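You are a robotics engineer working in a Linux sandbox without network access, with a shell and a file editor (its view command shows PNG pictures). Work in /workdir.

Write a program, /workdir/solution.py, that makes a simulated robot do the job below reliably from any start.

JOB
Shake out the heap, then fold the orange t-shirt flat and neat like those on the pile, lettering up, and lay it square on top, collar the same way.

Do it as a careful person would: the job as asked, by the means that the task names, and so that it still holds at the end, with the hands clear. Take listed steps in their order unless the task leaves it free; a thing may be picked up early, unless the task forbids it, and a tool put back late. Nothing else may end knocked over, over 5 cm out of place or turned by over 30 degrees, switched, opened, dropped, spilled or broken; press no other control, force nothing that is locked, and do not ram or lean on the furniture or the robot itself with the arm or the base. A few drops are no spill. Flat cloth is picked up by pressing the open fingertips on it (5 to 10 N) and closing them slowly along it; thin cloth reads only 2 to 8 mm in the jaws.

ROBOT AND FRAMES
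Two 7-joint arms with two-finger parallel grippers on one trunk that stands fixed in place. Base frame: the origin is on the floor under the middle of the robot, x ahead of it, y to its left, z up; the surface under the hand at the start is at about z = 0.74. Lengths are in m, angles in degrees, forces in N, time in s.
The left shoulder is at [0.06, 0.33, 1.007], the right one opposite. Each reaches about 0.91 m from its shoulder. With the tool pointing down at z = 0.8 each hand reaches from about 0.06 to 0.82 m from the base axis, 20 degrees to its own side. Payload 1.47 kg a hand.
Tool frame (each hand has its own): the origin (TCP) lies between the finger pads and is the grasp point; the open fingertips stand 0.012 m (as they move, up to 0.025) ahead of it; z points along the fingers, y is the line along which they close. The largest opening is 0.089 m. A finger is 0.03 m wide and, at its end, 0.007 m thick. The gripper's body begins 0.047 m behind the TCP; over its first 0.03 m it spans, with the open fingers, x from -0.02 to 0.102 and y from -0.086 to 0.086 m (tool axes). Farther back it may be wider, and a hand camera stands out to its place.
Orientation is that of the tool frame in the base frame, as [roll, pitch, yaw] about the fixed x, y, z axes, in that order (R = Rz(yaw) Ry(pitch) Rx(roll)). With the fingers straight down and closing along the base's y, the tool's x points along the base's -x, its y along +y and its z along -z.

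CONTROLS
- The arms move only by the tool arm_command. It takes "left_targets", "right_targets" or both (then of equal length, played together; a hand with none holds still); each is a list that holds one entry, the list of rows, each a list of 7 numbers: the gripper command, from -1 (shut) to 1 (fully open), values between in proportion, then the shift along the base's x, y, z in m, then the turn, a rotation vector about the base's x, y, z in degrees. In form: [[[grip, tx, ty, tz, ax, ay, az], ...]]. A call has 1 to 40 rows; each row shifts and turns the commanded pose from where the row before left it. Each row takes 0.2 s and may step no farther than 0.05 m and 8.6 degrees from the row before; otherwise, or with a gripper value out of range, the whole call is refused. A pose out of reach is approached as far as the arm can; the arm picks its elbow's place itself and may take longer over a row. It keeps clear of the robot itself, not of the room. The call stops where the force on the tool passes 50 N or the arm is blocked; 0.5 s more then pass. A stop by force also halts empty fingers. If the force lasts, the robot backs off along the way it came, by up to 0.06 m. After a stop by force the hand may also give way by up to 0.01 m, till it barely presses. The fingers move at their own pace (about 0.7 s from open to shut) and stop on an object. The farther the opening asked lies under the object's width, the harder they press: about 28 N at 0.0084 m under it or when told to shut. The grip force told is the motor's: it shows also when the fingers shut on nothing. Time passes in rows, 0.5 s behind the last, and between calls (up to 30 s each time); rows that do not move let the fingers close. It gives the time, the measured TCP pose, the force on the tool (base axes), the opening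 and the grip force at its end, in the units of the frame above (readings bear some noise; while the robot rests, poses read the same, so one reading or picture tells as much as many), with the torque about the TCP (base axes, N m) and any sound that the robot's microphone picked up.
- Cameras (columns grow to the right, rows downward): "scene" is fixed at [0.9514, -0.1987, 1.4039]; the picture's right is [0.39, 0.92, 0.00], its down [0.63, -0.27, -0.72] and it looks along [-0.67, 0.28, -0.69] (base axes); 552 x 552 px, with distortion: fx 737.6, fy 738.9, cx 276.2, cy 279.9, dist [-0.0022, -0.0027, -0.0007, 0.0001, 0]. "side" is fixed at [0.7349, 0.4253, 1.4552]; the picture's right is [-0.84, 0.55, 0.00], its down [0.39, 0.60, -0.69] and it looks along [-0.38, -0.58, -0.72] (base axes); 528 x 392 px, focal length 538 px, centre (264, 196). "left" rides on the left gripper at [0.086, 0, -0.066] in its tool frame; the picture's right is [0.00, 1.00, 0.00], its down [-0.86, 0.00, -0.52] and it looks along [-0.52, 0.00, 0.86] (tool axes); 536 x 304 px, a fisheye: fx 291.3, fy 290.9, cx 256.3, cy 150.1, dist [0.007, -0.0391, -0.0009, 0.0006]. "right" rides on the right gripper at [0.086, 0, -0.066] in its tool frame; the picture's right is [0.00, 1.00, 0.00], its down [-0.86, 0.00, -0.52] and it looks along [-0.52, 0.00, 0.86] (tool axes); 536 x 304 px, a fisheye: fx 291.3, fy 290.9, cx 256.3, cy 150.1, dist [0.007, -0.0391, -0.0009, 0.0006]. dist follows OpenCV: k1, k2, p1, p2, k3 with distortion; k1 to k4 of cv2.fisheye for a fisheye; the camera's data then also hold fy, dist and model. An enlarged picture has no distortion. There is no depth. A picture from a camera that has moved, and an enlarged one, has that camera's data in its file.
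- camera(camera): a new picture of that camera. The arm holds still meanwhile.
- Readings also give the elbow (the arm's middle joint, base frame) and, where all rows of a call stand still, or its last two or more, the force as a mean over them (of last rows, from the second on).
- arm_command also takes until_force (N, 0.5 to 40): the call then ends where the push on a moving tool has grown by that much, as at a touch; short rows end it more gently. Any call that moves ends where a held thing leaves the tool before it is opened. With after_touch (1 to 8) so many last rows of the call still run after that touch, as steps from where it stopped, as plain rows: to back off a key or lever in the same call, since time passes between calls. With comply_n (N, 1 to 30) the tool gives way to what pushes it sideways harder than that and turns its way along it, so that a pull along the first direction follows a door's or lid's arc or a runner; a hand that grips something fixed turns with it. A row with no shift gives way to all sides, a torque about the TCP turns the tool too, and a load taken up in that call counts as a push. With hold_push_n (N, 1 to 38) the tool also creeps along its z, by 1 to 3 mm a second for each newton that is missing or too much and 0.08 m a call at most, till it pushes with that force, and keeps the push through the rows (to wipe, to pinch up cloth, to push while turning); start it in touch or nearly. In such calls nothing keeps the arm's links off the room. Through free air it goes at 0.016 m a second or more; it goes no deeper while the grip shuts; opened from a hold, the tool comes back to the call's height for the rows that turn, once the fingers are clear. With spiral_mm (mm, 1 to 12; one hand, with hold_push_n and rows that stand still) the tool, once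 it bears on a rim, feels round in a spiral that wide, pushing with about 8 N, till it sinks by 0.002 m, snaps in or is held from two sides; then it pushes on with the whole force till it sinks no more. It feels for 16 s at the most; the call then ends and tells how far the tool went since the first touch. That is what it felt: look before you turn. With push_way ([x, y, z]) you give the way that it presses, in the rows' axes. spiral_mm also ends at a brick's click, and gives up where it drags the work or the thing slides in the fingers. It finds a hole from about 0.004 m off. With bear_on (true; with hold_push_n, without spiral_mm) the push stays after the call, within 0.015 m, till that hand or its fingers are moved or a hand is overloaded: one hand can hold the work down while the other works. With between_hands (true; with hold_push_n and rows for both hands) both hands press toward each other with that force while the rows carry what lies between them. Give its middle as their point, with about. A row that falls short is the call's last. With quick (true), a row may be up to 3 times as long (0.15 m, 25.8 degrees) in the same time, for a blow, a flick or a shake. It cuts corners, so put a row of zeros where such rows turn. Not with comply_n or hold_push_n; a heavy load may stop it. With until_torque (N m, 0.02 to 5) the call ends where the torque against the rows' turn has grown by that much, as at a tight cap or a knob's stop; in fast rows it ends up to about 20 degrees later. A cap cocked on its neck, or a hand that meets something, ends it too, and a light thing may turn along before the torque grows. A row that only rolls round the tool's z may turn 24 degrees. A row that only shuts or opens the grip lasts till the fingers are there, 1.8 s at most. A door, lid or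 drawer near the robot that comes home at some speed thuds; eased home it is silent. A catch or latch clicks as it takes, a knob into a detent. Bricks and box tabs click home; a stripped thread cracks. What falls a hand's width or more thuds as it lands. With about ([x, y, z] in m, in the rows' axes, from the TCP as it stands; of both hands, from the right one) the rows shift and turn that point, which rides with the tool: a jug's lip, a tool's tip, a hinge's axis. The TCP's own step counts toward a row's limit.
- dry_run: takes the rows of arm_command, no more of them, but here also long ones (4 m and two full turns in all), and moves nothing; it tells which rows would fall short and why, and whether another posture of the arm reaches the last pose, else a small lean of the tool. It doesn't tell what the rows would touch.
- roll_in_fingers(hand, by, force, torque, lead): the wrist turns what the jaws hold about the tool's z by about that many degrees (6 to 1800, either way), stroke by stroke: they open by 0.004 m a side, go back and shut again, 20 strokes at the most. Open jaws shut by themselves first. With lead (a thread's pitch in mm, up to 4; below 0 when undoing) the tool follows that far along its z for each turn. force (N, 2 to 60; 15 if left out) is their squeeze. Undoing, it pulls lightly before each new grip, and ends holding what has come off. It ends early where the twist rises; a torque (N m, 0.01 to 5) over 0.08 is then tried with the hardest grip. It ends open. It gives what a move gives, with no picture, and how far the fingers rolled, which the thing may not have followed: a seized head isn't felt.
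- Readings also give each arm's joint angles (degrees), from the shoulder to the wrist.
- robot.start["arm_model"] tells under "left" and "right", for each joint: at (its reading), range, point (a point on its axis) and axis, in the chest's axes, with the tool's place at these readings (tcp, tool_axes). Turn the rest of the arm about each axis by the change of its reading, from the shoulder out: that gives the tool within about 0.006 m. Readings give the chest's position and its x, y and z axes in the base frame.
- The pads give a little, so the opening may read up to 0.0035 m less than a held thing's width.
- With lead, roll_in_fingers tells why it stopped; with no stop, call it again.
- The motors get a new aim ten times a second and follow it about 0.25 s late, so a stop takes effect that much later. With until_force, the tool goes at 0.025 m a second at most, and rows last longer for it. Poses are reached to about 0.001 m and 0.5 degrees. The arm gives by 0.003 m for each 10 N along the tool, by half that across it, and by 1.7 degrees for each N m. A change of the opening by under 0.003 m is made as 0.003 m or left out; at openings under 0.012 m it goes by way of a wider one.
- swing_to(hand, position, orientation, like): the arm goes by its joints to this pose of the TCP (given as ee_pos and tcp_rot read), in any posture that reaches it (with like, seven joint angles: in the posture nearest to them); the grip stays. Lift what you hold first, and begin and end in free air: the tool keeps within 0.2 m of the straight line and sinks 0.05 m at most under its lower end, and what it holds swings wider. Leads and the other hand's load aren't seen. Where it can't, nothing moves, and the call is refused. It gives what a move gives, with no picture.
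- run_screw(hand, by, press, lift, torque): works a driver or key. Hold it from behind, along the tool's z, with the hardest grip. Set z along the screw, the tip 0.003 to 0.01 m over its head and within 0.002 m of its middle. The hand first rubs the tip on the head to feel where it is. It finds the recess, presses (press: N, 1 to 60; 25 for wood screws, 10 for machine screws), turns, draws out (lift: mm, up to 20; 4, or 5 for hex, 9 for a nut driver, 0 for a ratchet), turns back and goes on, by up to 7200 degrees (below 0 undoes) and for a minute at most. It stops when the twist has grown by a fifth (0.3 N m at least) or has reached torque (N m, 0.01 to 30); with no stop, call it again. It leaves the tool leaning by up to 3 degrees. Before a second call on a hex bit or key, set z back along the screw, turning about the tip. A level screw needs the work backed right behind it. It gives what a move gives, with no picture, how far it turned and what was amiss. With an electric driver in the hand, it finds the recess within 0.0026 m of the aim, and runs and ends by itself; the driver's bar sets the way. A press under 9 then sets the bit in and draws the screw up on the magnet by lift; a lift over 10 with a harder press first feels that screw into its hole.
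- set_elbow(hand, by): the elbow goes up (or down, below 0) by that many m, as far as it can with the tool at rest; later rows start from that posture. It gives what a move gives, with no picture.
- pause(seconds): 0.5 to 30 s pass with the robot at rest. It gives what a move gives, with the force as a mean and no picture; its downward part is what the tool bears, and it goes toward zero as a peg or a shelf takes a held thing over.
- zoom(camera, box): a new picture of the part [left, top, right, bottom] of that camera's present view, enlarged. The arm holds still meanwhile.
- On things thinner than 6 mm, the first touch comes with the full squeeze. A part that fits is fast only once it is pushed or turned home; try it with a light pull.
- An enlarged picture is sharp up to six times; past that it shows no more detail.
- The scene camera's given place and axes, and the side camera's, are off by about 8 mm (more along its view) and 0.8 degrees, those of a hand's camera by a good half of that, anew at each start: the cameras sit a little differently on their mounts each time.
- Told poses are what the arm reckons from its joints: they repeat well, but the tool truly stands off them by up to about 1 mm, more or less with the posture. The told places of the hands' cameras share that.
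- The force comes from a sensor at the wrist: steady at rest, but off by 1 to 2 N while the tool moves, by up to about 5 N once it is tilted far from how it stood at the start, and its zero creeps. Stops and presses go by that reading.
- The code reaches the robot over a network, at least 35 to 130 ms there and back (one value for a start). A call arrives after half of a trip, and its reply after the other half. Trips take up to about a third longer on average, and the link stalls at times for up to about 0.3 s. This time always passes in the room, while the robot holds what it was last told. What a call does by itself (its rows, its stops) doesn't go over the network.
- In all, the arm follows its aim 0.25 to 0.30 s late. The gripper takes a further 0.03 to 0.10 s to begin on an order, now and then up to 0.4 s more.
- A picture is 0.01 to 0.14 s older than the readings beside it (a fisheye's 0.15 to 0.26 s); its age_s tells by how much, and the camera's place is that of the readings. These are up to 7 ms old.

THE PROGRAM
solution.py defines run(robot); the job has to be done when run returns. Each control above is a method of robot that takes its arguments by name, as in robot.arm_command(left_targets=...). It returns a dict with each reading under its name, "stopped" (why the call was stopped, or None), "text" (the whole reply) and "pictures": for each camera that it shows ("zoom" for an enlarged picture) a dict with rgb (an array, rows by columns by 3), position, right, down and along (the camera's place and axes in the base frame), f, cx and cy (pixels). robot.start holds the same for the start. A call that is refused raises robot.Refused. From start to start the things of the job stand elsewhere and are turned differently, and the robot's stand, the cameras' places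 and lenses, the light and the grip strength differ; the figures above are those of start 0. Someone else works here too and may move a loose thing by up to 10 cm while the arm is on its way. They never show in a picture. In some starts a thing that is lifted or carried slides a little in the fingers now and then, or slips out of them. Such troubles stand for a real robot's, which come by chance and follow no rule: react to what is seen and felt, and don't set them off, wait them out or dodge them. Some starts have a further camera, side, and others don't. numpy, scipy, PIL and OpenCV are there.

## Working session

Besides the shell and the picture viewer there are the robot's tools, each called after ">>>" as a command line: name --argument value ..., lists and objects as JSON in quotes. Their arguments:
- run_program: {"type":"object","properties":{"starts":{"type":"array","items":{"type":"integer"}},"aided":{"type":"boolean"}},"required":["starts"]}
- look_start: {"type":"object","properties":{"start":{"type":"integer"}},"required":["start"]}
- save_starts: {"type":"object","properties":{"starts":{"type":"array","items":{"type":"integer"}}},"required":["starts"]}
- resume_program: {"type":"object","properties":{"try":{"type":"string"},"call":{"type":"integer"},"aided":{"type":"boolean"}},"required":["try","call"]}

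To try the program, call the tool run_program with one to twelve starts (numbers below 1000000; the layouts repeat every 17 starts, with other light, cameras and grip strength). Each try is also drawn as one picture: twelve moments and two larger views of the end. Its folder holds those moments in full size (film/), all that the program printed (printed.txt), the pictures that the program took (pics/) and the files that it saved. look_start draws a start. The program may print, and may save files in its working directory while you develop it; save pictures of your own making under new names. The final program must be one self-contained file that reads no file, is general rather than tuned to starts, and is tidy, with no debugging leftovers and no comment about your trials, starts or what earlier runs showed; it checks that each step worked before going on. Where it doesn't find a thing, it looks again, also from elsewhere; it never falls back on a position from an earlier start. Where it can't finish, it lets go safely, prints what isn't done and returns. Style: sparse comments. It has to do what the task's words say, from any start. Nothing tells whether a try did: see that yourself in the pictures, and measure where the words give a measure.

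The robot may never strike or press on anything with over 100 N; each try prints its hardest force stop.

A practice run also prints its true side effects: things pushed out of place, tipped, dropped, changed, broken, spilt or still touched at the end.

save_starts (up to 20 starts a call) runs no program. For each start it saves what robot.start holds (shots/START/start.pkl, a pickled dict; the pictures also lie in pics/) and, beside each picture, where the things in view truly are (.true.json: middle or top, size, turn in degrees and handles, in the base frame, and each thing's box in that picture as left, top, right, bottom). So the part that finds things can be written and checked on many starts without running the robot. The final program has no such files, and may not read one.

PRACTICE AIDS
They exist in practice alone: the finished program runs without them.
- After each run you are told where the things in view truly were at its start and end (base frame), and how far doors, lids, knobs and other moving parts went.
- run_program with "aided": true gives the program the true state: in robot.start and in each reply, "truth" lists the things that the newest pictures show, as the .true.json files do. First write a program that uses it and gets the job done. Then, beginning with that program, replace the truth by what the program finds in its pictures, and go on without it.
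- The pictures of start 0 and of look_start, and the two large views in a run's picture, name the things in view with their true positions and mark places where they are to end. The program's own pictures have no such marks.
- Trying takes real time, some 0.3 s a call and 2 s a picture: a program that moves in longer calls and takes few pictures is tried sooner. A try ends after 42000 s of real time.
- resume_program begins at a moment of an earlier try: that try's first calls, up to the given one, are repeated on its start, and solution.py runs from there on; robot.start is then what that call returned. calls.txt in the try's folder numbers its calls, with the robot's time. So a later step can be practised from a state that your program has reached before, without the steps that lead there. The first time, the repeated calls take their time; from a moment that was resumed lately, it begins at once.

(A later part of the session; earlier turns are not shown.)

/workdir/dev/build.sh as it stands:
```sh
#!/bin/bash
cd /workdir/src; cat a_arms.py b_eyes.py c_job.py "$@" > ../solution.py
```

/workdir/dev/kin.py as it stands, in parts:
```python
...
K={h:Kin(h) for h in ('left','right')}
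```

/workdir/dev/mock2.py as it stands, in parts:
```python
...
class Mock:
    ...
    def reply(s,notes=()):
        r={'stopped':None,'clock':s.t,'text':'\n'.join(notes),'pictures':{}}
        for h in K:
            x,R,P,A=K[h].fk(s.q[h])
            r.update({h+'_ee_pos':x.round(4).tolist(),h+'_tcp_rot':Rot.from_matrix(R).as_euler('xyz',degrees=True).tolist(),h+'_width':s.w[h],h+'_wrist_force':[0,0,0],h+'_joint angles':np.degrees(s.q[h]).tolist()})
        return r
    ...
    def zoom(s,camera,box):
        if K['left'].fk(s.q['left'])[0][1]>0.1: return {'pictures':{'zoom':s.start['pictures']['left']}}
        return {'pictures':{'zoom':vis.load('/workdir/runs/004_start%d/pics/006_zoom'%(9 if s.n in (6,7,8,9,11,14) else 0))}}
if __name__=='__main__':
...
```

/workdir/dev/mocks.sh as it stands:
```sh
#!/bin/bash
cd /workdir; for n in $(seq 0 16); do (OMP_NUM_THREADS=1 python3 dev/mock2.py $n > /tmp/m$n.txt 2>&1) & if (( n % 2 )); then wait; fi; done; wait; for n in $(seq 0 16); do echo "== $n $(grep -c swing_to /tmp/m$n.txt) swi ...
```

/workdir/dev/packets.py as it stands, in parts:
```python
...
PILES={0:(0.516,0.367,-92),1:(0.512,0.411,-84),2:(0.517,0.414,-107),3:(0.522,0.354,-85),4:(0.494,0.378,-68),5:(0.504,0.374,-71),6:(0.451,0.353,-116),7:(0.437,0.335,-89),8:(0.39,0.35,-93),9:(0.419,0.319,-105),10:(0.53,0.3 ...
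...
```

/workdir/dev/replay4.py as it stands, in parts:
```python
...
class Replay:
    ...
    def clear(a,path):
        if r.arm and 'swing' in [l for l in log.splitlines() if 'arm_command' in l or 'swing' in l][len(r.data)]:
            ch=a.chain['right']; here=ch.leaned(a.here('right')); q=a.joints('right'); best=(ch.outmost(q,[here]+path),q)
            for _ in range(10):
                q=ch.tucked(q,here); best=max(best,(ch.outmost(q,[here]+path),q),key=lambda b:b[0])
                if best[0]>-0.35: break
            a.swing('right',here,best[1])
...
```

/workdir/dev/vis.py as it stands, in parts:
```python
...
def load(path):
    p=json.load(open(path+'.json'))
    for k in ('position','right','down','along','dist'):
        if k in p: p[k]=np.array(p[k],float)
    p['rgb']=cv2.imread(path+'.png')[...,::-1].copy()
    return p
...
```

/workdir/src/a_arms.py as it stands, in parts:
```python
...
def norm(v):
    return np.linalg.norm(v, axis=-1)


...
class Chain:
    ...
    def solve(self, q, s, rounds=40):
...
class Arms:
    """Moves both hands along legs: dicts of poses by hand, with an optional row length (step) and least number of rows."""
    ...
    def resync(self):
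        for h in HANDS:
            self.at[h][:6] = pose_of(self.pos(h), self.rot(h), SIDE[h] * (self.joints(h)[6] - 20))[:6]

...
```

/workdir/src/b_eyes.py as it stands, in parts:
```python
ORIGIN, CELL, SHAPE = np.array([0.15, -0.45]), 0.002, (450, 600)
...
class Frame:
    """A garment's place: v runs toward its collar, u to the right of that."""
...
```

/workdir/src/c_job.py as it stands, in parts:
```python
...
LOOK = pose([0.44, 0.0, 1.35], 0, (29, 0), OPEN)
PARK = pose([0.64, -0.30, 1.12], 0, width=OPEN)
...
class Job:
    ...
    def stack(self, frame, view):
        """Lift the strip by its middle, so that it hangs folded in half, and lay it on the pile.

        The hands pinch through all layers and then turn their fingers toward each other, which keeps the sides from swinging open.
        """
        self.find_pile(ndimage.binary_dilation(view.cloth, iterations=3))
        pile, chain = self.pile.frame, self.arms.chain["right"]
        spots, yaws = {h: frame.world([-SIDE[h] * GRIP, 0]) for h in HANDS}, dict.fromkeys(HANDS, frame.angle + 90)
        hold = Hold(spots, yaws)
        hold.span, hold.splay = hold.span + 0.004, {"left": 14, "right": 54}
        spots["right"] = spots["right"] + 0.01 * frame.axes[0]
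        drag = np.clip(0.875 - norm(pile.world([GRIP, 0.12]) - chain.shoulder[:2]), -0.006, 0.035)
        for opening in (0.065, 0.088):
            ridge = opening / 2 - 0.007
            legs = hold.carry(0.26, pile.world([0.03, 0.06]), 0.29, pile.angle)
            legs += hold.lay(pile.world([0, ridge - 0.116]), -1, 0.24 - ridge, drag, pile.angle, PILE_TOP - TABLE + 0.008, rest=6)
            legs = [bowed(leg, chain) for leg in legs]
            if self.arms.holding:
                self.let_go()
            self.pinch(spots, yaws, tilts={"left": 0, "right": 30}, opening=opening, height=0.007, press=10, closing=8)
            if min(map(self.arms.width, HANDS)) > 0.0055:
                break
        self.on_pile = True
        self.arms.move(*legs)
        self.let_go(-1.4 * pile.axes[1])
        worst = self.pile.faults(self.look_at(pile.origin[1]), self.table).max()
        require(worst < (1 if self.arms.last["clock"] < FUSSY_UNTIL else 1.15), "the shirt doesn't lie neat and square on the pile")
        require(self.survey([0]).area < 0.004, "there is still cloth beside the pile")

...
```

```bash
cd /workdir; python - <<'EOF'
import pickle
out={}
for key,n in (('A',51),('B',57)):
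    calls,dump,start=pickle.load(open(f'runs/022_start{n}/dump.pkl','rb'))
    z=[p['zoom'] for k,name,kw,p,t in dump if name=='zoom']
    out[key]=z[1]
pickle.dump(out,open('dev/mockpics.pkl','wb'))
p='dev/mock2.py'; s=open(p).read()
s=s.replace("vis.load('/workdir/runs/004_start%d/pics/006_zoom'%(9 if s.n in (6,7,8,9,11,14) else 0))","pickle.load(open('/workdir/dev/mockpics.pkl','rb'))['B' if s.n in (6,7,8,9,11,14) else 'A']")
open(p,'w').write(s)
EOF
dev/mocks.sh 2>&1 | cut -c1-170; grep -c 'done True' /tmp/m?.txt /tmp/m1?.txt | tr '\n' ' '
```

```text
== 0 4 swings [91 t=155.4] zoom left [] cpu 5.275889158248901
[63 t=108.5] arm_command 6 {} 
    ! ELBOW row 4 [-0.07 -0.13  1.22] [-0.06 -0.08  1.11] [ 126.   73. -107.  153.   67.   82.   63.]
== 1 5 swings [92 t=156.7] zoom left [] cpu 5.40777850151062
[85 t=148.6] arm_command 29 {} 
    ! ELBOW row 9 [ 0.2  -0.29  1.29] [ 0.12 -0.21  1.27] [ 78.  18. -34. 104.  72.  21. -73.]
== 2 3 swings [84 t=140.7] zoom left [] cpu 4.901426792144775
== 3 2 swings [70 t=112.2] zoom left [] cpu 4.310340404510498
[64 t=105.6] arm_command 27 {} 
    ! ELBOW row 6 [ 0.15 -0.3   1.31] [ 0.07 -0.22  1.28] [110.  16. -68. 116.  84.  14. -76.]
== 4 5 swings [92 t=156.7] zoom left [] cpu 5.647563695907593
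== 5 4 swings [91 t=154.0] zoom left [] cpu 5.18502402305603
== 6 7 swings [84 t=144.5] zoom left [] cpu 4.959576368331909
[76 t=135.9] arm_command 24 {} 
    ! ELBOW row 7 [ 0.15 -0.28  1.31] [ 0.05 -0.21  1.28] [115.  17. -62. 116.  67.   7. -53.]
== 7 3 swings [71 t=112.7] zoom left [] cpu 4.8853442668914795
[64 t=105.8] arm_command 27 {} 
    ! ELBOW row 26 [ 0.37 -0.35  0.93] [ 0.35 -0.31  1.04] [ 175.  -80. -111.  106. -108.   15.   26.]
    ! right row 26 at limit [ 175.  -80. -111.  106. -108.   15.   26.]
    ! right row 12 fast joint [  0. -24.  15. -16. -41.  11.  21.]
    ! right row 21 short 0.021 at [0.53 0.26 0.98]
[65 t=107.6] arm_command 6 {} 
    ! right row 3 at limit [ 174.  -78. -107.  112. -117.   20.   38.]
    ! ELBOW row 5 [ 0.38 -0.35  0.99] [ 0.34 -0.32  1.1 ] [ 171.  -69.  -99.  116. -101.   22.   32.]
== 8 6 swings [93 t=156.6] zoom left [] cpu 6.273066759109497
[79 t=136.8] arm_command 3 {} 
    ! left row 0 fast joint [ -9. -19.  -6.  24.   8.  -9.  -8.]
[86 t=149.7] arm_command 26 {} 
    ! ELBOW row 25 [ 0.36 -0.33  0.88] [ 0.36 -0.3   1.  ] [ 175.  -89. -103.  111. -127.   29.   42.]
    ! right row 25 at limit [ 175.  -89. -103.  111. -127.   29.   42.]
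    ! right row 10 fast joint [  0. -19.   5. -14. -37.   7.  22.]
    ! right row 17 short 0.028 at [0.55 0.26 1.05]
[87 t=151.5] arm_command 6 {} 
    ! right row 5 at limit [ 175.  -85.  -89.  120. -118.   43.   43.]
    ! ELBOW row 5 [ 0.37 -0.3   0.92] [ 0.36 -0.3   1.04] [ 175.  -85.  -89.  120. -118.   43.   43.]
== 9 5 swings [92 t=153.9] zoom left [] cpu 5.669499158859253
[85 t=147.0] arm_command 24 {} 
    ! ELBOW row 23 [ 0.37 -0.34  0.93] [ 0.35 -0.31  1.04] [ 175.  -80. -106.  113. -135.   30.   61.]
    ! right row 23 at limit [ 175.  -80. -106.  113. -135.   30.   61.]
    ! right row 19 fast joint [  0.  -7.  -1.  -0. -46.  -2.  40.]
[86 t=148.8] arm_command 6 {} 
    ! right row 5 at limit [ 175.  -84.  -88.  121. -124.   49.   53.]
    ! ELBOW row 5 [ 0.37 -0.3   0.92] [ 0.35 -0.3   1.04] [ 175.  -84.  -88.  121. -124.   49.   53.]
== 10 1 swings [82 t=137.5] zoom left [] cpu 4.822509288787842
[76 t=130.9] arm_command 25 {} 
    ! ELBOW row 0 [-0.01 -0.1   1.22] [-0.05 -0.07  1.11] [124.  67. -81. 130.  83.  31.  -9.]
== 11 2 swings [70 t=112.2] zoom left [] cpu 4.343397378921509
== 12 5 swings [88 t=154.5] zoom left [] cpu 5.303928375244141
== 13 5 swings [88 t=154.3] zoom left [] cpu 5.0434253215789795
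[81 t=146.2] arm_command 28 {} 
    ! ELBOW row 9 [ 0.19 -0.3   1.3 ] [ 0.1  -0.22  1.28] [ 87.  14. -39. 110.  76.  15. -75.]
== 14 6 swings [83 t=142.2] zoom left [] cpu 5.389279365539551
[76 t=135.3] arm_command 25 {} 
    ! ELBOW row 24 [ 0.37 -0.35  0.93] [ 0.35 -0.31  1.04] [ 175.  -80. -109.  108. -122.   20.   43.]
    ! right row 24 at limit [ 175.  -80. -109.  108. -122.   20.   43.]
    ! right row 18 short 0.002 at [0.56 0.25 1.02]
[77 t=137.1] arm_command 6 {} 
    ! right row 3 at limit [ 175.  -79. -104.  115. -127.   26.   51.]
    ! ELBOW row 5 [ 0.38 -0.33  0.99] [ 0.34 -0.31  1.1 ] [ 173.  -70.  -97.  117. -111.   28.   45.]
== 15 3 swings [71 t=114.5] zoom left [] cpu 4.239150762557983
[64 t=106.4] arm_command 28 {} 
    ! ELBOW row 8 [ 0.18 -0.29  1.3 ] [ 0.1  -0.21  1.27] [ 89.  18. -45. 107.  76.  22. -75.]
== 16 5 swings [92 t=156.3] zoom left [] cpu 5.6643970012664795
[88 t=153.5] arm_command 6 {} 
    ! right row 0 fast joint [ -2.  -8.  -8.   2. -34.   6.  37.]
/tmp/m0.txt:1 /tmp/m1.txt:1 /tmp/m2.txt:1 /tmp/m3.txt:1 /tmp/m4.txt:1 /tmp/m5.txt:1 /tmp/m6.txt:1 /tmp/m7.txt:1 /tmp/m8.txt:1 /tmp/m9.txt:1 /tmp/m10.txt:1 /tmp/m11.txt:1 /tmp/m12.txt:1 /tmp/m13.txt:1 /tmp/m14.txt:1 /tmp/m15.txt:1 /tmp/m16.txt:1 
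```

```bash
cd /workdir; for n in 7 9 14; do echo "=== $n"; awk '/^> stack/{f=1} f{print}' /tmp/m$n.txt | head -24 | cut -c1-190; done; for n in 57 58 62 64 67; do echo "=== real $n";  awk '/^> stack/{f=1} f{print} /STACKED/{if(f)exit}' runs/022_start$n/log.txt | grep -E '^\[|    r |pinch|stack' | head -14 | cut -c1-170; done
```

```text
=== 7
> stack ('Frame', [0.557, -0.039], -87.084) ('View', 0.093, 648)
> find_pile array
[57 t=92.7] arm_command 3 {} 
    l p=[0.44, 0.336, 1.35] w=0.0890 f=[0, 0, 0] q=[44, -28, -23, 84, -20, 93, 14] room 0.126
    r p=[0.64, -0.3, 1.12] w=0.0890 f=[0, 0, 0] q=[37, 39, -68, 55, 37, 104, -14] room 0.040 gap 0.492
[58 t=92.7] zoom left []
  = Pile {'frame': ('Frame', [0.437, 0.336], 1.146), 'width': 0.217, 'length': 0.224, 'whole': np.False_, 'corners': [[0.32, 0.217], [0.559, 0.222], [0.555, 0.455], [0.315, 0.45]]}
[59 t=93.5] arm_command 1 {} 
    l p=[0.44, 0.336, 1.35] w=0.0890 f=[0, 0, 0] q=[44, -28, -23, 84, -20, 93, 14] room 0.126
    r p=[0.64, -0.3, 1.12] w=0.0890 f=[0, 0, 0] q=[37, 39, -68, 55, 37, 104, -14] room 0.040 gap 0.492
[60 t=93.5] zoom left []
  = Pile {'frame': ('Frame', [0.437, 0.336], 1.146), 'width': 0.217, 'length': 0.224, 'whole': np.False_, 'corners': [[0.32, 0.217], [0.559, 0.222], [0.555, 0.455], [0.315, 0.45]]}
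> pinch {'left': [0.609, -0.036], 'right': [0.495, -0.042]} {'left': 2.916, 'right': 2.916}
[61 t=95.0] swing_to 0 {'hand': 'right'} 
    l p=[0.44, 0.336, 1.35] w=0.0890 f=[0, 0, 0] q=[44, -28, -23, 84, -20, 93, 14] room 0.126
    r p=[0.496, -0.042, 0.855] w=0.0890 f=[0, 0, 0] q=[118, 50, -78, 131, 68, 27, -8] room 0.052 gap 0.393
[62 t=97.2] arm_command 8 {} 
    l p=[0.609, -0.036, 0.767] w=0.0650 f=[0, 0, 0] q=[44, 52, -15, 74, 14, 55, 29] room 0.097
    r p=[0.496, -0.042, 0.77] w=0.0650 f=[0, 0, 0] q=[106, 54, -61, 128, 85, 18, -19] room 0.025 gap 0.054
[63 t=99.8] arm_command 10 {'hold_push_n': 10} 
    l p=[0.609, -0.036, 0.767] w=0.0040 f=[0, 0, 0] q=[44, 52, -15, 74, 14, 55, 29] room 0.097
    r p=[0.496, -0.042, 0.77] w=0.0040 f=[0, 0, 0] q=[106, 54, -61, 128, 85, 18, -19] room 0.025 gap 0.054
[64 t=105.8] arm_command 27 {} 
    l p=[0.346, 0.394, 0.829] w=0.0040 f=[0, 0, 0] q=[15, -21, -38, 160, 1, 42, 70] room 0.055
=== 9
> stack ('Frame', [0.557, -0.057], -87.084) ('View', 0.093, 648)
> find_pile array
[78 t=134.5] arm_command 3 {} 
    l p=[0.44, 0.316, 1.35] w=0.0890 f=[0, 0, 0] q=[33, -25, -16, 84, -15, 91, 12] room 0.127
    r p=[0.64, -0.3, 1.12] w=0.0890 f=[0, 0, 0] q=[40, 48, -86, 54, 52, 111, -20] room 0.036 gap 0.464
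[79 t=134.5] zoom left []
  = Pile {'frame': ('Frame', [0.418, 0.316], -11.31), 'width': 0.213, 'length': 0.224, 'whole': np.False_, 'corners': [[0.278, 0.228], [0.514, 0.181], [0.558, 0.405], [0.323, 0.452]]}
[80 t=135.3] arm_command 1 {} 
    l p=[0.44, 0.316, 1.35] w=0.0890 f=[0, 0, 0] q=[33, -25, -16, 84, -15, 91, 12] room 0.127
    r p=[0.64, -0.3, 1.12] w=0.0890 f=[0, 0, 0] q=[40, 48, -86, 54, 52, 111, -20] room 0.036 gap 0.464
[81 t=135.3] zoom left []
  = Pile {'frame': ('Frame', [0.418, 0.316], -11.31), 'width': 0.213, 'length': 0.224, 'whole': np.False_, 'corners': [[0.278, 0.228], [0.514, 0.181], [0.558, 0.405], [0.323, 0.452]]}
> pinch {'left': [0.609, -0.054], 'right': [0.495, -0.06]} {'left': 2.916, 'right': 2.916}
[82 t=136.8] swing_to 0 {'hand': 'right'} 
    l p=[0.44, 0.316, 1.35] w=0.0890 f=[0, 0, 0] q=[33, -25, -16, 84, -15, 91, 12] room 0.127
    r p=[0.496, -0.06, 0.855] w=0.0890 f=[0, 0, 0] q=[118, 49, -79, 134, 70, 27, -12] room 0.051 gap 0.375
[83 t=139.0] arm_command 8 {} 
    l p=[0.609, -0.054, 0.767] w=0.0650 f=[0, 0, 0] q=[38, 54, -5, 70, 4, 56, 36] room 0.085
    r p=[0.496, -0.06, 0.77] w=0.0650 f=[0, 0, 0] q=[106, 53, -62, 130, 89, 19, -24] room 0.026 gap 0.066
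[84 t=141.6] arm_command 10 {'hold_push_n': 10} 
    l p=[0.609, -0.054, 0.767] w=0.0040 f=[0, 0, 0] q=[38, 54, -5, 70, 4, 56, 36] room 0.085
    r p=[0.496, -0.06, 0.77] w=0.0040 f=[0, 0, 0] q=[106, 53, -62, 130, 89, 19, -24] room 0.026 gap 0.066
[85 t=147.0] arm_command 24 {} 
    l p=[0.341, 0.393, 0.829] w=0.0040 f=[0, 0, 0] q=[6, -18, -27, 158, 6, 45, 55] room 0.060
=== 14
> stack ('Frame', [0.557, -0.044], -87.059) ('View', 0.094, 650)
> find_pile array
[72 t=124.7] arm_command 3 {} 
    l p=[0.44, 0.33, 1.35] w=0.0890 f=[0, 0, 0] q=[32, -26, -17, 85, -14, 91, 10] room 0.128
    r p=[0.64, -0.3, 1.12] w=0.0890 f=[0, 0, 0] q=[38, 40, -71, 55, 40, 105, -15] room 0.039 gap 0.484
[73 t=124.7] zoom left []
  = Pile {'frame': ('Frame', [0.427, 0.33], -3.366), 'width': 0.215, 'length': 0.233, 'whole': np.True_, 'corners': [[0.296, 0.221], [0.544, 0.207], [0.558, 0.438], [0.309, 0.452]]}
> pinch {'left': [0.609, -0.042], 'right': [0.495, -0.047]} {'left': 2.941, 'right': 2.941}
[74 t=127.1] arm_command 9 {} 
    l p=[0.609, -0.042, 0.767] w=0.0650 f=[0, 0, 0] q=[37, 52, -5, 73, 5, 55, 35] room 0.094
    r p=[0.496, -0.047, 0.77] w=0.0650 f=[0, 0, 0] q=[105, 51, -59, 129, 84, 16, -20] room 0.019 gap 0.065
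[75 t=129.7] arm_command 10 {'hold_push_n': 10} 
    l p=[0.609, -0.042, 0.767] w=0.0040 f=[0, 0, 0] q=[37, 52, -5, 73, 5, 55, 35] room 0.094
    r p=[0.496, -0.047, 0.77] w=0.0040 f=[0, 0, 0] q=[105, 51, -59, 129, 84, 16, -20] room 0.019 gap 0.065
[76 t=135.3] arm_command 25 {} 
    l p=[0.34, 0.395, 0.829] w=0.0040 f=[0, 0, 0] q=[5, -19, -27, 160, 6, 43, 62] room 0.055
    r p=[0.332, 0.26, 0.824] w=0.0040 f=[0, 0, 0] q=[175, -80, -109, 108, -122, 20, 43] room -0.306 gap 0.154
    ! ELBOW row 24 [ 0.37 -0.35  0.93] [ 0.35 -0.31  1.04] [ 175.  -80. -109.  108. -122.   20.   43.]
    ! right row 24 at limit [ 175.  -80. -109.  108. -122.   20.   43.]
    ! right row 18 short 0.002 at [0.56 0.25 1.02]
[77 t=137.1] arm_command 6 {} 
    l p=[0.284, 0.398, 0.939] w=0.0500 f=[0, 0, 0] q=[-5, -45, -21, 157, -2, 72, 68] room 0.064
    r p=[0.276, 0.263, 0.934] w=0.0500 f=[0, 0, 0] q=[173, -70, -97, 117, -111, 28, 45] room -0.275 gap 0.154
    ! right row 3 at limit [ 175.  -79. -104.  115. -127.   26.   51.]
=== real 57
> stack ('Frame', [0.537, -0.06], -89.895) ('View', 0.094, 1062)
[80 t=201.0] arm_command 4 {} 
    r p=[0.64, -0.3, 1.12] w=0.0887 f=[-0.7, 0.4, 0.0] q=[36, 37, -64, 56, 34, 103, -13] room 0.042 gap 0.509
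[81 t=203.1] swing_to 0 {'hand': 'left'} 
    r p=[0.64, -0.3, 1.12] w=0.0887 f=[-1.0, 0.3, 0.1] q=[36, 37, -64, 56, 34, 103, -13] room 0.042 gap 0.509
[82 t=203.1] zoom left [([[0.581, 0.186, 0.742], [0.492, 0.169, 0.741], [0.591, -0.199, 0.745], [0.49, -0.187, 0.745]], [0.54, -0.299, 0.743], 0.53)]
> pinch {'left': [0.589, -0.06], 'right': [0.475, -0.06]} {'left': 0.105, 'right': 0.105}
[83 t=207.4] swing_to 0 {'hand': 'right'} 
    r p=[0.476, -0.06, 0.855] w=0.0887 f=[-0.6, 0.5, -0.1] q=[123, 48, -81, 137, 66, 25, -4] room 0.046 gap 0.368
[84 t=210.4] arm_command 8 {} 
    r p=[0.475, -0.06, 0.77] w=0.0648 f=[-0.2, 0.7, 0.1] q=[109, 50, -60, 133, 84, 15, -16] room 0.014 gap 0.073
[85 t=215.1] arm_command 10 {'hold_push_n': 10} 
    r p=[0.48, -0.058, 0.772] w=0.0087 f=[-0.7, 2.9, 10.9] q=[108, 50, -60, 132, 84, 15, -16] room 0.014 gap 0.070
[86 t=220.9] arm_command 25 {} 
=== real 58
> stack ('Frame', [0.556, -0.06], -88.88) ('View', 0.1, 1204)
[99 t=249.7] arm_command 3 {} 
    r p=[0.64, -0.301, 1.12] w=0.0887 f=[0.0, -0.1, 0.0] q=[36, 37, -63, 56, 34, 103, -13] room 0.042 gap 0.497
[100 t=249.7] zoom left [([[0.598, 0.187, 0.742], [0.504, 0.173, 0.742], [0.614, -0.206, 0.745], [0.522, -0.178, 0.751]], [0.563, -0.298, 0.742], 0.53)]
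> pinch {'left': [0.608, -0.059], 'right': [0.494, -0.061]} {'left': 1.12, 'right': 1.12}
[101 t=253.8] swing_to 0 {'hand': 'right'} 
    r p=[0.495, -0.061, 0.855] w=0.0887 f=[0.5, -1.0, 0.6] q=[120, 57, -83, 133, 75, 34, -12] room 0.033 gap 0.370
[102 t=256.2] arm_command 8 {} 
    r p=[0.495, -0.061, 0.77] w=0.0647 f=[0.8, -0.9, 1.4] q=[111, 61, -67, 130, 92, 26, -20] room 0.039 gap 0.063
[103 t=265.1] arm_command 10 {'hold_push_n': 10} 
    r p=[0.499, -0.061, 0.772] w=0.0084 f=[1.9, -1.3, 10.8] q=[110, 61, -67, 129, 91, 26, -20] room 0.041 gap 0.060
[104 t=270.8] arm_command 25 {} 
    r p=[0.345, 0.263, 0.821] w=0.0081 f=[2.0, 1.9, 5.1] q=[102, 44, -48, 111, 122, 47, -119] room 0.067 gap 0.157
[105 t=273.2] arm_command 6 {} 
=== real 62
> stack ('Frame', [0.558, -0.068], -88.931) ('View', 0.093, 1043)
[75 t=172.9] arm_command 3 {} 
    r p=[0.64, -0.299, 1.12] w=0.0889 f=[-0.1, 0.0, -0.1] q=[37, 37, -64, 56, 34, 103, -13] room 0.042 gap 0.496
[76 t=175.1] swing_to 0 {'hand': 'left'} 
    r p=[0.64, -0.299, 1.12] w=0.0889 f=[-0.1, -0.2, -0.4] q=[37, 37, -64, 56, 34, 103, -13] room 0.042 gap 0.497
[77 t=175.1] zoom left [([[0.597, 0.173, 0.75], [0.48, 0.162, 0.742], [0.606, -0.217, 0.745], [0.485, -0.211, 0.741]], [0.555, -0.296, 0.742], 0.51)]
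> pinch {'left': [0.61, -0.067], 'right': [0.496, -0.069]} {'left': 1.069, 'right': 1.069}
[78 t=177.0] swing_to 0 {'hand': 'right'} 
    r p=[0.64, -0.298, 1.12] w=0.0889 f=[0.2, 0.0, -0.2] q=[39, 42, -74, 55, 42, 106, -16] room 0.039 gap 0.490
[79 t=180.3] arm_command 9 {} 
    r p=[0.495, -0.07, 0.771] w=0.0648 f=[0.1, -0.5, 0.8] q=[109, 57, -65, 131, 91, 23, -23] room 0.039 gap 0.072
[80 t=184.8] arm_command 10 {'hold_push_n': 10} 
    r p=[0.5, -0.069, 0.772] w=0.0066 f=[0.6, -1.1, 12.3] q=[108, 57, -65, 130, 91, 23, -23] room 0.038 gap 0.069
[81 t=191.3] arm_command 28 {} 
=== real 64
> stack ('Frame', [0.526, -0.007], -88.362) ('View', 0.092, 1191)
[51 t=135.2] arm_command 4 {} 
    r p=[0.641, -0.299, 1.119] w=0.0887 f=[0.2, 0.2, 0.1] q=[38, 40, -71, 56, 39, 105, -15] room 0.041 gap 0.534
[52 t=135.2] zoom left [([[0.536, 0.224, 0.742], [0.485, 0.228, 0.742], [0.595, -0.138, 0.741], [0.479, -0.162, 0.745]], [0.529, -0.24, 0.742], 0.49)]
> pinch {'left': [0.578, -0.005], 'right': [0.464, -0.008]} {'left': 1.638, 'right': 1.638}
[53 t=139.1] arm_command 9 {} 
    r p=[0.465, -0.009, 0.77] w=0.0647 f=[0.3, -0.3, 1.8] q=[116, 61, -66, 128, 83, 25, -7] room 0.023 gap 0.062
[54 t=143.3] arm_command 10 {'hold_push_n': 10} 
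    r p=[0.468, -0.008, 0.772] w=0.0081 f=[1.0, 0.2, 11.5] q=[116, 61, -66, 128, 83, 24, -8] room 0.023 gap 0.066
[55 t=149.9] arm_command 28 {} 
    r p=[0.38, 0.309, 0.822] w=0.0067 f=[1.3, 0.2, 4.8] q=[71, 43, -14, 94, 106, 31, -119] room 0.062 gap 0.154
[56 t=152.6] arm_command 6 {} 
    r p=[0.323, 0.306, 0.928] w=0.0499 f=[-0.4, -1.5, 0.8] q=[76, 26, -12, 104, 94, 24, -105] room 0.013 gap 0.155
[57 t=154.6] swing_to 0 {'hand': 'right'} 
=== real 67
> stack ('Frame', [0.531, -0.053], -89.758) ('View', 0.09, 1142)
[94 t=239.4] arm_command 3 {} 
    r p=[0.639, -0.301, 1.122] w=0.0889 f=[0.2, 0.5, 0.2] q=[36, 37, -64, 55, 34, 104, -14] room 0.040 gap 0.491
[95 t=239.4] zoom left [([[0.562, 0.179, 0.742], [0.498, 0.182, 0.742], [0.597, -0.195, 0.741], [0.478, -0.201, 0.745]], [0.533, -0.29, 0.731], 0.5)]
> pinch {'left': [0.583, -0.053], 'right': [0.469, -0.053]} {'left': 0.242, 'right': 0.242}
[96 t=243.5] swing_to 0 {'hand': 'right'} 
    r p=[0.47, -0.053, 0.856] w=0.0889 f=[0.3, 0.2, 0.1] q=[124, 51, -82, 136, 67, 28, -4] room 0.045 gap 0.395
[97 t=246.7] arm_command 8 {} 
    r p=[0.468, -0.053, 0.77] w=0.0647 f=[0.3, -0.1, 0.8] q=[112, 53, -63, 133, 85, 18, -15] room 0.023 gap 0.061
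[98 t=250.8] arm_command 10 {'hold_push_n': 10} 
    r p=[0.472, -0.054, 0.772] w=0.0073 f=[0.4, -0.9, 11.5] q=[112, 53, -63, 133, 85, 17, -15] room 0.022 gap 0.061
[99 t=256.7] arm_command 25 {} 
    r p=[0.361, 0.272, 0.819] w=0.0068 f=[1.4, 3.1, 2.2] q=[95, 42, -38, 106, 126, 34, -120] room 0.059 gap 0.154
[100 t=259.2] arm_command 6 {} 
```

```bash
cd /workdir; cat dev/kin.py | head -60; cat > dev/stackstats.py <<'EOF'
"""stackstats.py [srcdir] : right arm's worst joints in the stack step over strip places"""
import sys; sys.path.insert(0,'/workdir/dev')
import numpy as np, pickle, time
from mock2 import Mock, K
from packets import PILES
src=sys.argv[1]; part=int(sys.argv[2])
G={}; exec(''.join(open(f'{src}/{f}.py').read() for f in ('a_arms','b_eyes','c_job')),G); globals().update({k:v for k,v in G.items() if not k.startswith('__')})
class Done(Exception): pass
class M(Mock):
    def arm_command(s,**k):
        n=len(next(v for a,v in k.items() if a.endswith('targets'))[0]); notes=[]
        r=Mock.arm_command(s,**k); s.notes+=r['text'].splitlines(); return r
    def swing_to(s,**k): s.swings+=1; return Mock.swing_to(s,**k)
ik=K['right'].ik; Q=[]
def spy(*a):
    q,e=ik(*a); Q.append(np.r_[np.degrees(q),e]); return q,e
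K['right'].ik=spy
Arms.width=lambda self,h:0.007
for n in range(part,17,2):
    rng=np.random.default_rng(n); out=[]
    for t in range(int(sys.argv[3])):
        m=M(n); m.notes=[]; m.swings=0; job=Job(m); B=n in (6,7,8,9,11,14)
        x,y,a=PILES[n]; fr=Frame([x,y],a+90)
        e=rng.uniform(-5,8); q={'left':np.array([32,-26,-20,85,-14,91,6.]),'right':np.array([37+0.3*e,39+e,-68-2*e,55,37+1.6*e,104,-14])}
        for h,s in (('left',LOOK+[0,y,0,0,0,0,0]),('right',PARK)): m.q[h]=np.radians(job.arms.chain[h].solve(q[h],s))
        job.arms.last=m.reply(); job.arms.resync(); job.pile=type('P',(),{'frame':fr}); job.find_pile=lambda *a:0
        def stop(y): raise Done
        job.look_at=stop; job.pile.faults=None; job.table=None; Q.clear(); t0=time.process_time()
        strip=Frame([rng.uniform(0.52,0.565),rng.uniform(-0.075,-0.035) if B else rng.uniform(-0.055,0.005)],-90+rng.uniform(-3.5,3.5))
        try: job.stack(strip,type('V',(),{'cloth':np.zeros(SHAPE,bool)}))
        except Done: pass
        except Trouble as e: m.notes.append('TROUBLE '+str(e))
        A=np.array(Q); out.append('%3.0f/%3.0f%s%s'%(abs(A[:,5]).min(),A[:,1].min(),'s'*m.swings,''.join(c for c,w in (('L','limit'),('S','short'),('F','fast'),('T','TROUBLE')) if any(w in l for l in m.notes))))
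    print('%2d'%n,*['%-11s'%o for o in out],'cpu %.1f'%(time.process_time()-t0),flush=True)
EOF
rm -rf /tmp/srcB; cp -r src /tmp/srcB; sed -i 's/self.pinch(spots, yaws, tilts={"left": 0/self.pinch(spots, yaws, legs, tilts={"left": 0/' /tmp/srcB/c_job.py
export OMP_NUM_THREADS=1; for s in src /tmp/srcB; do echo "== $s  (min |q6| / min q2)"; (python dev/stackstats.py $s 0 8 > /tmp/s0.txt 2>&1 & python dev/stackstats.py $s 1 8 > /tmp/s1.txt 2>&1; wait); sort -n /tmp/s0.txt /tmp/s1.txt; done
```

```text
import pickle, numpy as np
from scipy.spatial.transform import Rotation as Rot
from scipy.optimize import least_squares
S=pickle.load(open('/workdir/shots/0/start.pkl','rb'))
CH=np.array([0,0,1.007])
def rod(a,t):
    K=np.array([[0,-a[2],a[1]],[a[2],0,-a[0]],[-a[1],a[0],0]])
    return np.eye(3)+np.sin(t)*K+(1-np.cos(t))*K@K
class Kin:
    def __init__(s,h):
        m=S['arm_model'][h]; s.at=np.radians(m['at']); s.rng=np.radians(m['range']); s.pt=np.array(m['point'])+CH
        s.ax=np.array(m['axis']); s.ax/=np.linalg.norm(s.ax,axis=1)[:,None]; s.tcp=np.array(m['tcp'])+CH; s.R=np.array(m['tool_axes']).T
    def fk(s,q):
        R=np.eye(3); t=np.zeros(3); P=[];A=[]
        for i in range(7):
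            P.append(R@s.pt[i]+t); A.append(R@s.ax[i])
            r=rod(s.ax[i],q[i]-s.at[i]); t=t+R@(s.pt[i]-r@s.pt[i]); R=R@r
        return R@s.tcp+t,R@s.R,np.array(P),np.array(A)
    def ik(s,p,R,q0,it=60,wq=None):
        q=np.array(q0,float)
        for _ in range(it):
            x,Rx,P,A=s.fk(q)
            e=np.r_[p-x,0.3*Rot.from_matrix(R@Rx.T).as_rotvec()]
            if np.linalg.norm(e)<1e-4: break
            J=np.vstack([np.cross(A,x-P).T,0.3*A.T])
            free=np.ones(7,bool)
            for _ in range(3):
                Jf=J*free
                d=Jf.T@np.linalg.solve(Jf@Jf.T+1e-4*np.eye(6),e)
                hit=((q+d<s.rng[:,0])|(q+d>s.rng[:,1]))&free
                if not hit.any(): break
                free&=~hit
            d*=min(1,0.25/max(abs(d).max(),1e-9))
            q=np.clip(q+d,s.rng[:,0],s.rng[:,1])
        return q,np.linalg.norm(e)
K={h:Kin(h) for h in ('left','right')}
== src  (min |q6| / min q2)
 0  11/ 24      24/ 41       2/ 16       2/ 16s     28/ 42       6/ 20s      7/ 24      14/ 31     cpu 0.4
 1   0/ 10F      1/ 14sF     3/ 16F      0/ 12sF    13/ 28sF    20/ 38F     12/ 27sF     2/ 16sF   cpu 0.6
 2   4/ 21s     11/ 29       4/ 21s      2/ 18      15/ 35s      7/ 25s     20/ 42s      6/ 24s    cpu 0.6
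 3   0/ 10s      4/ 15s     19/ 35       0/  6       0/  8s      6/ 17s     29/ 43      10/ 22s    cpu 0.6
 4   0/  6sLSF   6/ 16LSF    3/ 13sSF    0/  8SF    33/ 44S     15/ 29S      0/  2SF     0/  5sSF  cpu 1.0
 5  23/ 38       0/  5s     10/ 23s      0/  7       0/  5       2/ 12      12/ 25       3/ 12s    cpu 0.6
 6   0/ 18       5/ 33s      7/ 35       0/ 26s      4/ 32s      3/ 29      12/ 39       4/ 32s    cpu 0.6
 7   7/ 15      12/ 17s     24/ 30       8/ 11s     34/ 40       1/-82sLSF  10/ 16s     10/ 16     cpu 0.4
 8  18/ 27s     30/ 36       2/-114sLSF   0/-114sLSF   9/ 13s     11/ 14s     12/ 16s     10/ 14     cpu 0.4
 9  26/ 41      16/ 29      12/ 19s      8/ 14s     16/ 27s     12/ 21s     25/ 41      13/ 19s    cpu 0.6
10   0/ 12s      1/ 14       0/ 14       4/ 21      20/ 37s      1/ 17s      0/ 13       1/ 14s    cpu 0.6
11  13/ 20s     20/ 26s     33/ 36      14/ 18      13/ 21      14/ 21s     21/ 26s      5/-93sLS  cpu 1.3
12  12/ 26s      0/  9      30/ 43       7/ 19s      0/ 11      13/ 30      12/ 29s      0/ 10     cpu 0.4
13  27/ 42      15/ 30s     30/ 43       2/ 14s      0/ 10      14/ 28s     18/ 34      14/ 28s    cpu 0.6
14  27/ 33      10/ 18       0/-84LSF   11/ 18       7/ 11s      0/-84LSF   15/ 23      16/ 26s    cpu 0.6
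15  16/ 30       2/ 13       0/  7       0/  5       3/ 11s     19/ 35s     20/ 36       7/ 17s    cpu 0.6
16   3/  7      10/ 19      10/ 21s     17/ 30s     14/ 25      12/ 21s      0/  5s     14/ 25     cpu 0.4
== /tmp/srcB  (min |q6| / min q2)
 0  32/ 43s     24/ 41      25/ 41s     29/ 42      28/ 42      32/ 43s     32/ 43s     14/ 31     cpu 1.2
 1  17/ 35sF    21/ 40sF    25/ 44sF    21/ 39sF    20/ 38sF    20/ 38F     32/ 44F     21/ 40sF   cpu 1.3
 2  19/ 39s     11/ 29      19/ 40s     13/ 34s     15/ 35s     24/ 47s     20/ 42s     19/ 38s    cpu 1.2
 3  24/ 39s     16/ 31s     19/ 35      31/ 43s     17/ 33s     30/ 44s     29/ 43      31/ 44s    cpu 1.2
 4  32/ 44S     31/ 44sS    28/ 42S     11/ 25sS    33/ 44S     15/ 29S     17/ 30sS    24/ 37sLS  cpu 1.7
 5  23/ 38      18/ 32s     26/ 41s     30/ 44s     31/ 44s     26/ 42s     31/ 43s     29/ 42     cpu 1.3
 6  13/ 43s      5/ 33s      7/ 35      15/ 45s      6/ 34s     22/ 43s     12/ 39      11/ 40s    cpu 1.2
 7  31/ 37s     30/ 34s     24/ 30      28/ 33s     31/ 35s     27/ 31s     29/ 32s     32/ 37s    cpu 1.3
 8  32/ 39s     30/ 36      28/ 35s     25/ 32s     29/ 36s     32/ 40      33/ 41s     33/ 40s    cpu 1.4
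 9  26/ 41      28/ 43s     29/ 43s     19/ 34s     28/ 43s     26/ 41s     25/ 41      29/ 43     cpu 1.3
10  33/ 44      21/ 39s     31/ 44s     25/ 44s     20/ 37s     25/ 41s     20/ 38s     22/ 39s    cpu 1.2
11  19/ 25s     20/ 26s     33/ 36      32/ 35s     32/ 36s     35/ 39      21/ 26s     29/ 33     cpu 1.4
12  27/ 42s     27/ 45s     30/ 43      18/ 35s     16/ 32s     13/ 30      22/ 40s     32/ 43s    cpu 1.2
13  27/ 42      15/ 30s     30/ 43      16/ 31s     23/ 39s     26/ 42s     18/ 34      34/ 44     cpu 1.3
14  27/ 33      32/ 39s     32/ 39s     32/ 38s     26/ 33s     31/ 38s     33/ 39s     23/ 30s    cpu 1.4
15  16/ 30      27/ 41s     30/ 44s     22/ 37s     27/ 41s     19/ 35s     20/ 36      27/ 41s    cpu 1.3
16  26/ 35s     33/ 42s     31/ 41s     20/ 32s     33/ 42s     34/ 44      20/ 31s     32/ 41s    cpu 1.2
```

```bash
cd /workdir; cp /tmp/srcB/c_job.py src/c_job.py; grep -n 'tilts={"left"' src/c_job.py; dev/build.sh z_dev.py y_mock.py; dev/mocks.sh 2>&1 | cut -c1-170; grep -c 'done True' /tmp/m?.txt /tmp/m1?.txt | tr '\n' ' '
```

```text
354:            self.pinch(spots, yaws, legs, tilts={"left": 0, "right": 30}, opening=opening, height=0.007, press=10, closing=8)
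== 0 4 swings [91 t=155.4] zoom left [] cpu 5.6508917808532715
[63 t=108.5] arm_command 6 {} 
    ! ELBOW row 4 [-0.07 -0.13  1.22] [-0.06 -0.08  1.11] [ 126.   73. -107.  153.   67.   82.   63.]
== 1 5 swings [92 t=156.3] zoom left [] cpu 6.380645990371704
[86 t=149.7] arm_command 27 {} 
    ! ELBOW row 1 [-0.06 -0.11  1.21] [-0.08 -0.08  1.09] [131.  74. -92. 131.  80.  35.  -5.]
== 2 4 swings [85 t=142.0] zoom left [] cpu 5.863057613372803
[78 t=134.1] arm_command 24 {} 
    ! ELBOW row 0 [-0.01 -0.1   1.22] [-0.05 -0.07  1.11] [124.  67. -81. 129.  83.  31.  -8.]
== 3 2 swings [70 t=112.4] zoom left [] cpu 5.113401889801025
[64 t=105.8] arm_command 27 {} 
    ! ELBOW row 0 [-0.01 -0.1   1.22] [-0.05 -0.07  1.11] [124.  67. -81. 131.  85.  31. -11.]
== 4 5 swings [92 t=156.7] zoom left [] cpu 6.689222574234009
== 5 4 swings [91 t=154.0] zoom left [] cpu 5.7915284633636475
== 6 8 swings [85 t=146.6] zoom left [] cpu 6.0810792446136475
== 7 2 swings [70 t=112.0] zoom left [] cpu 5.261661767959595
== 8 6 swings [93 t=157.4] zoom left [] cpu 7.020365476608276
[79 t=136.8] arm_command 3 {} 
    ! left row 0 fast joint [ -9. -19.  -6.  24.   8.  -9.  -8.]
== 9 5 swings [92 t=154.9] zoom left [] cpu 6.818629741668701
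== 10 1 swings [82 t=137.5] zoom left [] cpu 5.479660987854004
[76 t=130.9] arm_command 25 {} 
    ! ELBOW row 0 [-0.01 -0.1   1.22] [-0.05 -0.07  1.11] [124.  67. -81. 130.  83.  31.  -9.]
== 11 2 swings [70 t=112.2] zoom left [] cpu 5.446975469589233
== 12 5 swings [88 t=154.5] zoom left [] cpu 6.53262186050415
== 13 5 swings [88 t=153.7] zoom left [] cpu 6.337892532348633
[82 t=147.1] arm_command 25 {} 
    ! ELBOW row 1 [-0.06 -0.11  1.21] [-0.08 -0.08  1.09] [131.  74. -92. 132.  80.  35.  -5.]
== 14 7 swings [84 t=144.3] zoom left [] cpu 6.368342638015747
== 15 3 swings [71 t=114.1] zoom left [] cpu 5.2586047649383545
== 16 5 swings [92 t=156.3] zoom left [] cpu 6.883868217468262
[88 t=153.5] arm_command 6 {} 
    ! right row 0 fast joint [ -2.  -8.  -8.   2. -34.   6.  37.]
/tmp/m0.txt:1 /tmp/m1.txt:1 /tmp/m2.txt:1 /tmp/m3.txt:1 /tmp/m4.txt:1 /tmp/m5.txt:1 /tmp/m6.txt:1 /tmp/m7.txt:1 /tmp/m8.txt:1 /tmp/m9.txt:1 /tmp/m10.txt:1 /tmp/m11.txt:1 /tmp/m12.txt:1 /tmp/m13.txt:1 /tmp/m14.txt:1 /tmp/m15.txt:1 /tmp/m16.txt:1 
```

```bash
cd /workdir; cat > /tmp/mast.py <<'EOF'
import pickle,glob,numpy as np,re
rows=[];stops=[]
for f in sorted(glob.glob('/workdir/runs/*/dump.pkl')):
    try: calls=pickle.load(open(f,'rb'))[0]
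    except Exception as e: continue
    for k,(name,kw,r) in enumerate(calls):
        if r.get('stopped') and 'as much as was asked' not in r['stopped']: stops.append((f[14:-9],k+1,r['stopped'][:150],r.get('right_elbow'),r.get('left_elbow')))
        for h in ('left','right'):
            if h+'_elbow' in r:
                e=np.array(r[h+'_elbow']); rows.append((round(np.linalg.norm(e[:2]-[-0.09,0]),3),f[14:-9],k+1,name,h,e.round(2).tolist(),np.round(r[h+'_joint angles']).tolist(),r.get('stopped'),[l[:120] for l in r['text'].splitlines() if not l.startswith(("left_", "right_", "clock", "chest", "left joints", "right joints", "hardest", "stops so", "stopped"))]))
rows.sort(key=lambda r:r[0])
for r in rows[:25]: print(*r)
print(len(stops)); 
for s in stops[-25:]: print(*s)
EOF
python /tmp/mast.py
```

```text
0.078 009_start5 114 arm_command right [-0.05, -0.07, 1.09] [122.0, 78.0, -116.0, 151.0, 62.0, 92.0, 57.0] None []
0.086 008_start4 33 arm_command right [-0.02, -0.05, 0.97] [115.0, 98.0, -90.0, 122.0, 100.0, 78.0, -10.0] None []
0.086 010_start8 12 arm_command right [-0.05, -0.08, 1.12] [125.0, 68.0, -88.0, 133.0, 81.0, 44.0, -13.0] None []
0.086 010_start8 13 arm_command right [-0.05, -0.08, 1.12] [124.0, 68.0, -88.0, 133.0, 81.0, 44.0, -13.0] None []
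0.086 012_start19 53 arm_command right [-0.04, -0.07, 1.11] [120.0, 74.0, -110.0, 146.0, 68.0, 82.0, 61.0] None []
0.087 008_start1 24 arm_command right [-0.02, -0.04, 0.96] [115.0, 99.0, -92.0, 118.0, 99.0, 80.0, -6.0] None []
0.087 008_start4 32 arm_command right [-0.02, -0.04, 0.97] [115.0, 98.0, -91.0, 122.0, 99.0, 79.0, -10.0] None []
0.087 008_start5 21 arm_command right [-0.02, -0.05, 0.96] [115.0, 99.0, -91.0, 123.0, 100.0, 80.0, -10.0] None []
0.087 008_start5 22 arm_command right [-0.02, -0.04, 0.96] [115.0, 99.0, -90.0, 122.0, 100.0, 79.0, -10.0] None []
0.087 022_start61 76 arm_command right [-0.04, -0.07, 1.11] [121.0, 72.0, -110.0, 147.0, 67.0, 80.0, 62.0] None []
0.089 011_start12 103 arm_command right [-0.03, -0.07, 1.11] [120.0, 73.0, -111.0, 146.0, 67.0, 81.0, 60.0] None []
0.089 011_start15 93 arm_command right [-0.03, -0.07, 1.12] [120.0, 72.0, -111.0, 147.0, 66.0, 80.0, 60.0] None []
0.089 012_start20 97 arm_command right [-0.03, -0.06, 1.1] [118.0, 74.0, -110.0, 149.0, 71.0, 77.0, 57.0] None []
0.089 012_start32 55 arm_command right [-0.07, -0.09, 1.12] [127.0, 71.0, -116.0, 151.0, 59.0, 86.0, 64.0] None []
0.09 007_start12 46 swing_to right [-0.09, -0.09, 1.09] [132.0, 78.0, -119.0, 155.0, 59.0, 91.0, 64.0] None []
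0.09 008_start1 25 arm_command right [-0.01, -0.04, 0.96] [114.0, 99.0, -91.0, 118.0, 99.0, 79.0, -6.0] None []
0.09 010_start9 12 arm_command right [-0.05, -0.08, 1.13] [125.0, 66.0, -89.0, 137.0, 83.0, 42.0, -18.0] None []
0.09 012_start33 57 arm_command right [-0.03, -0.06, 1.11] [119.0, 66.0, -70.0, 132.0, 91.0, 30.0, -13.0] None []
0.09 022_start55 71 arm_command right [-0.06, -0.09, 1.12] [127.0, 71.0, -117.0, 151.0, 58.0, 85.0, 56.0] None []
0.091 010_start9 13 arm_command right [-0.05, -0.08, 1.13] [125.0, 66.0, -89.0, 137.0, 82.0, 43.0, -18.0] None []
0.091 022_start69 95 arm_command right [-0.03, -0.07, 1.11] [119.0, 72.0, -108.0, 146.0, 72.0, 74.0, 58.0] None []
0.092 008_start4 34 swing_to right [-0.01, -0.05, 0.94] [115.0, 104.0, -93.0, 122.0, 103.0, 84.0, -9.0] None []
0.092 009_start6 43 arm_command right [-0.04, -0.07, 1.13] [120.0, 71.0, -119.0, 154.0, 56.0, 84.0, 53.0] None []
0.092 012_start27 50 arm_command right [-0.03, -0.07, 1.12] [120.0, 70.0, -109.0, 148.0, 70.0, 72.0, 58.0] None []
0.092 012_start32 54 arm_command right [-0.01, -0.05, 1.06] [114.0, 79.0, -92.0, 148.0, 82.0, 82.0, 56.0] None []
9
008_start5 35 stopped (right hand): the arm was blocked; the commanded pose is now the measured one [0.2609, -0.2261, 1.1991] [0.121, 0.293, 1.296]
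008_start8 22 stopped (right hand): the arm was blocked; the commanded pose is now the measured one [0.2611, -0.2359, 1.206] [0.1058, 0.277, 1.296]
009_start10 13 stopped in row 8 (right hand): the held thing left the tool; the commanded pose is now the measured one [0.1601, -0.1549, 1.2268] [0.1019, 0.329, 1.302]
009_start11 13 stopped in row 6 (right hand): the held thing left the tool; the commanded pose is now the measured one [0.157, -0.1507, 1.224] [0.1009, 0.3289, 1.302]
009_start2 95 stopped in row 6 (left hand): the held thing left the tool; the commanded pose is now the measured one [0.137, -0.1609, 1.2401] [0.1751, 0.2631, 1.273]
009_start3 13 stopped in row 7 (right hand): the held thing left the tool; the commanded pose is now the measured one [0.1609, -0.164, 1.232] [0.0999, 0.3289, 1.3021]
012_start17 37 stopped in row 7 (left hand): the held thing left the tool; the commanded pose is now the measured one [0.2028, -0.2188, 1.2428] [0.1851, 0.3021, 1.2759]
012_start27 83 stopped in row 7 (right hand): the held thing left the tool; the commanded pose is now the measured one [0.2169, -0.209, 1.229] [0.1869, 0.28, 1.272]
012_start27 92 stopped in row 7 (right hand): the held thing left the tool; the commanded pose is now the measured one [0.221, -0.215, 1.2301] [0.1929, 0.275, 1.2679]
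```

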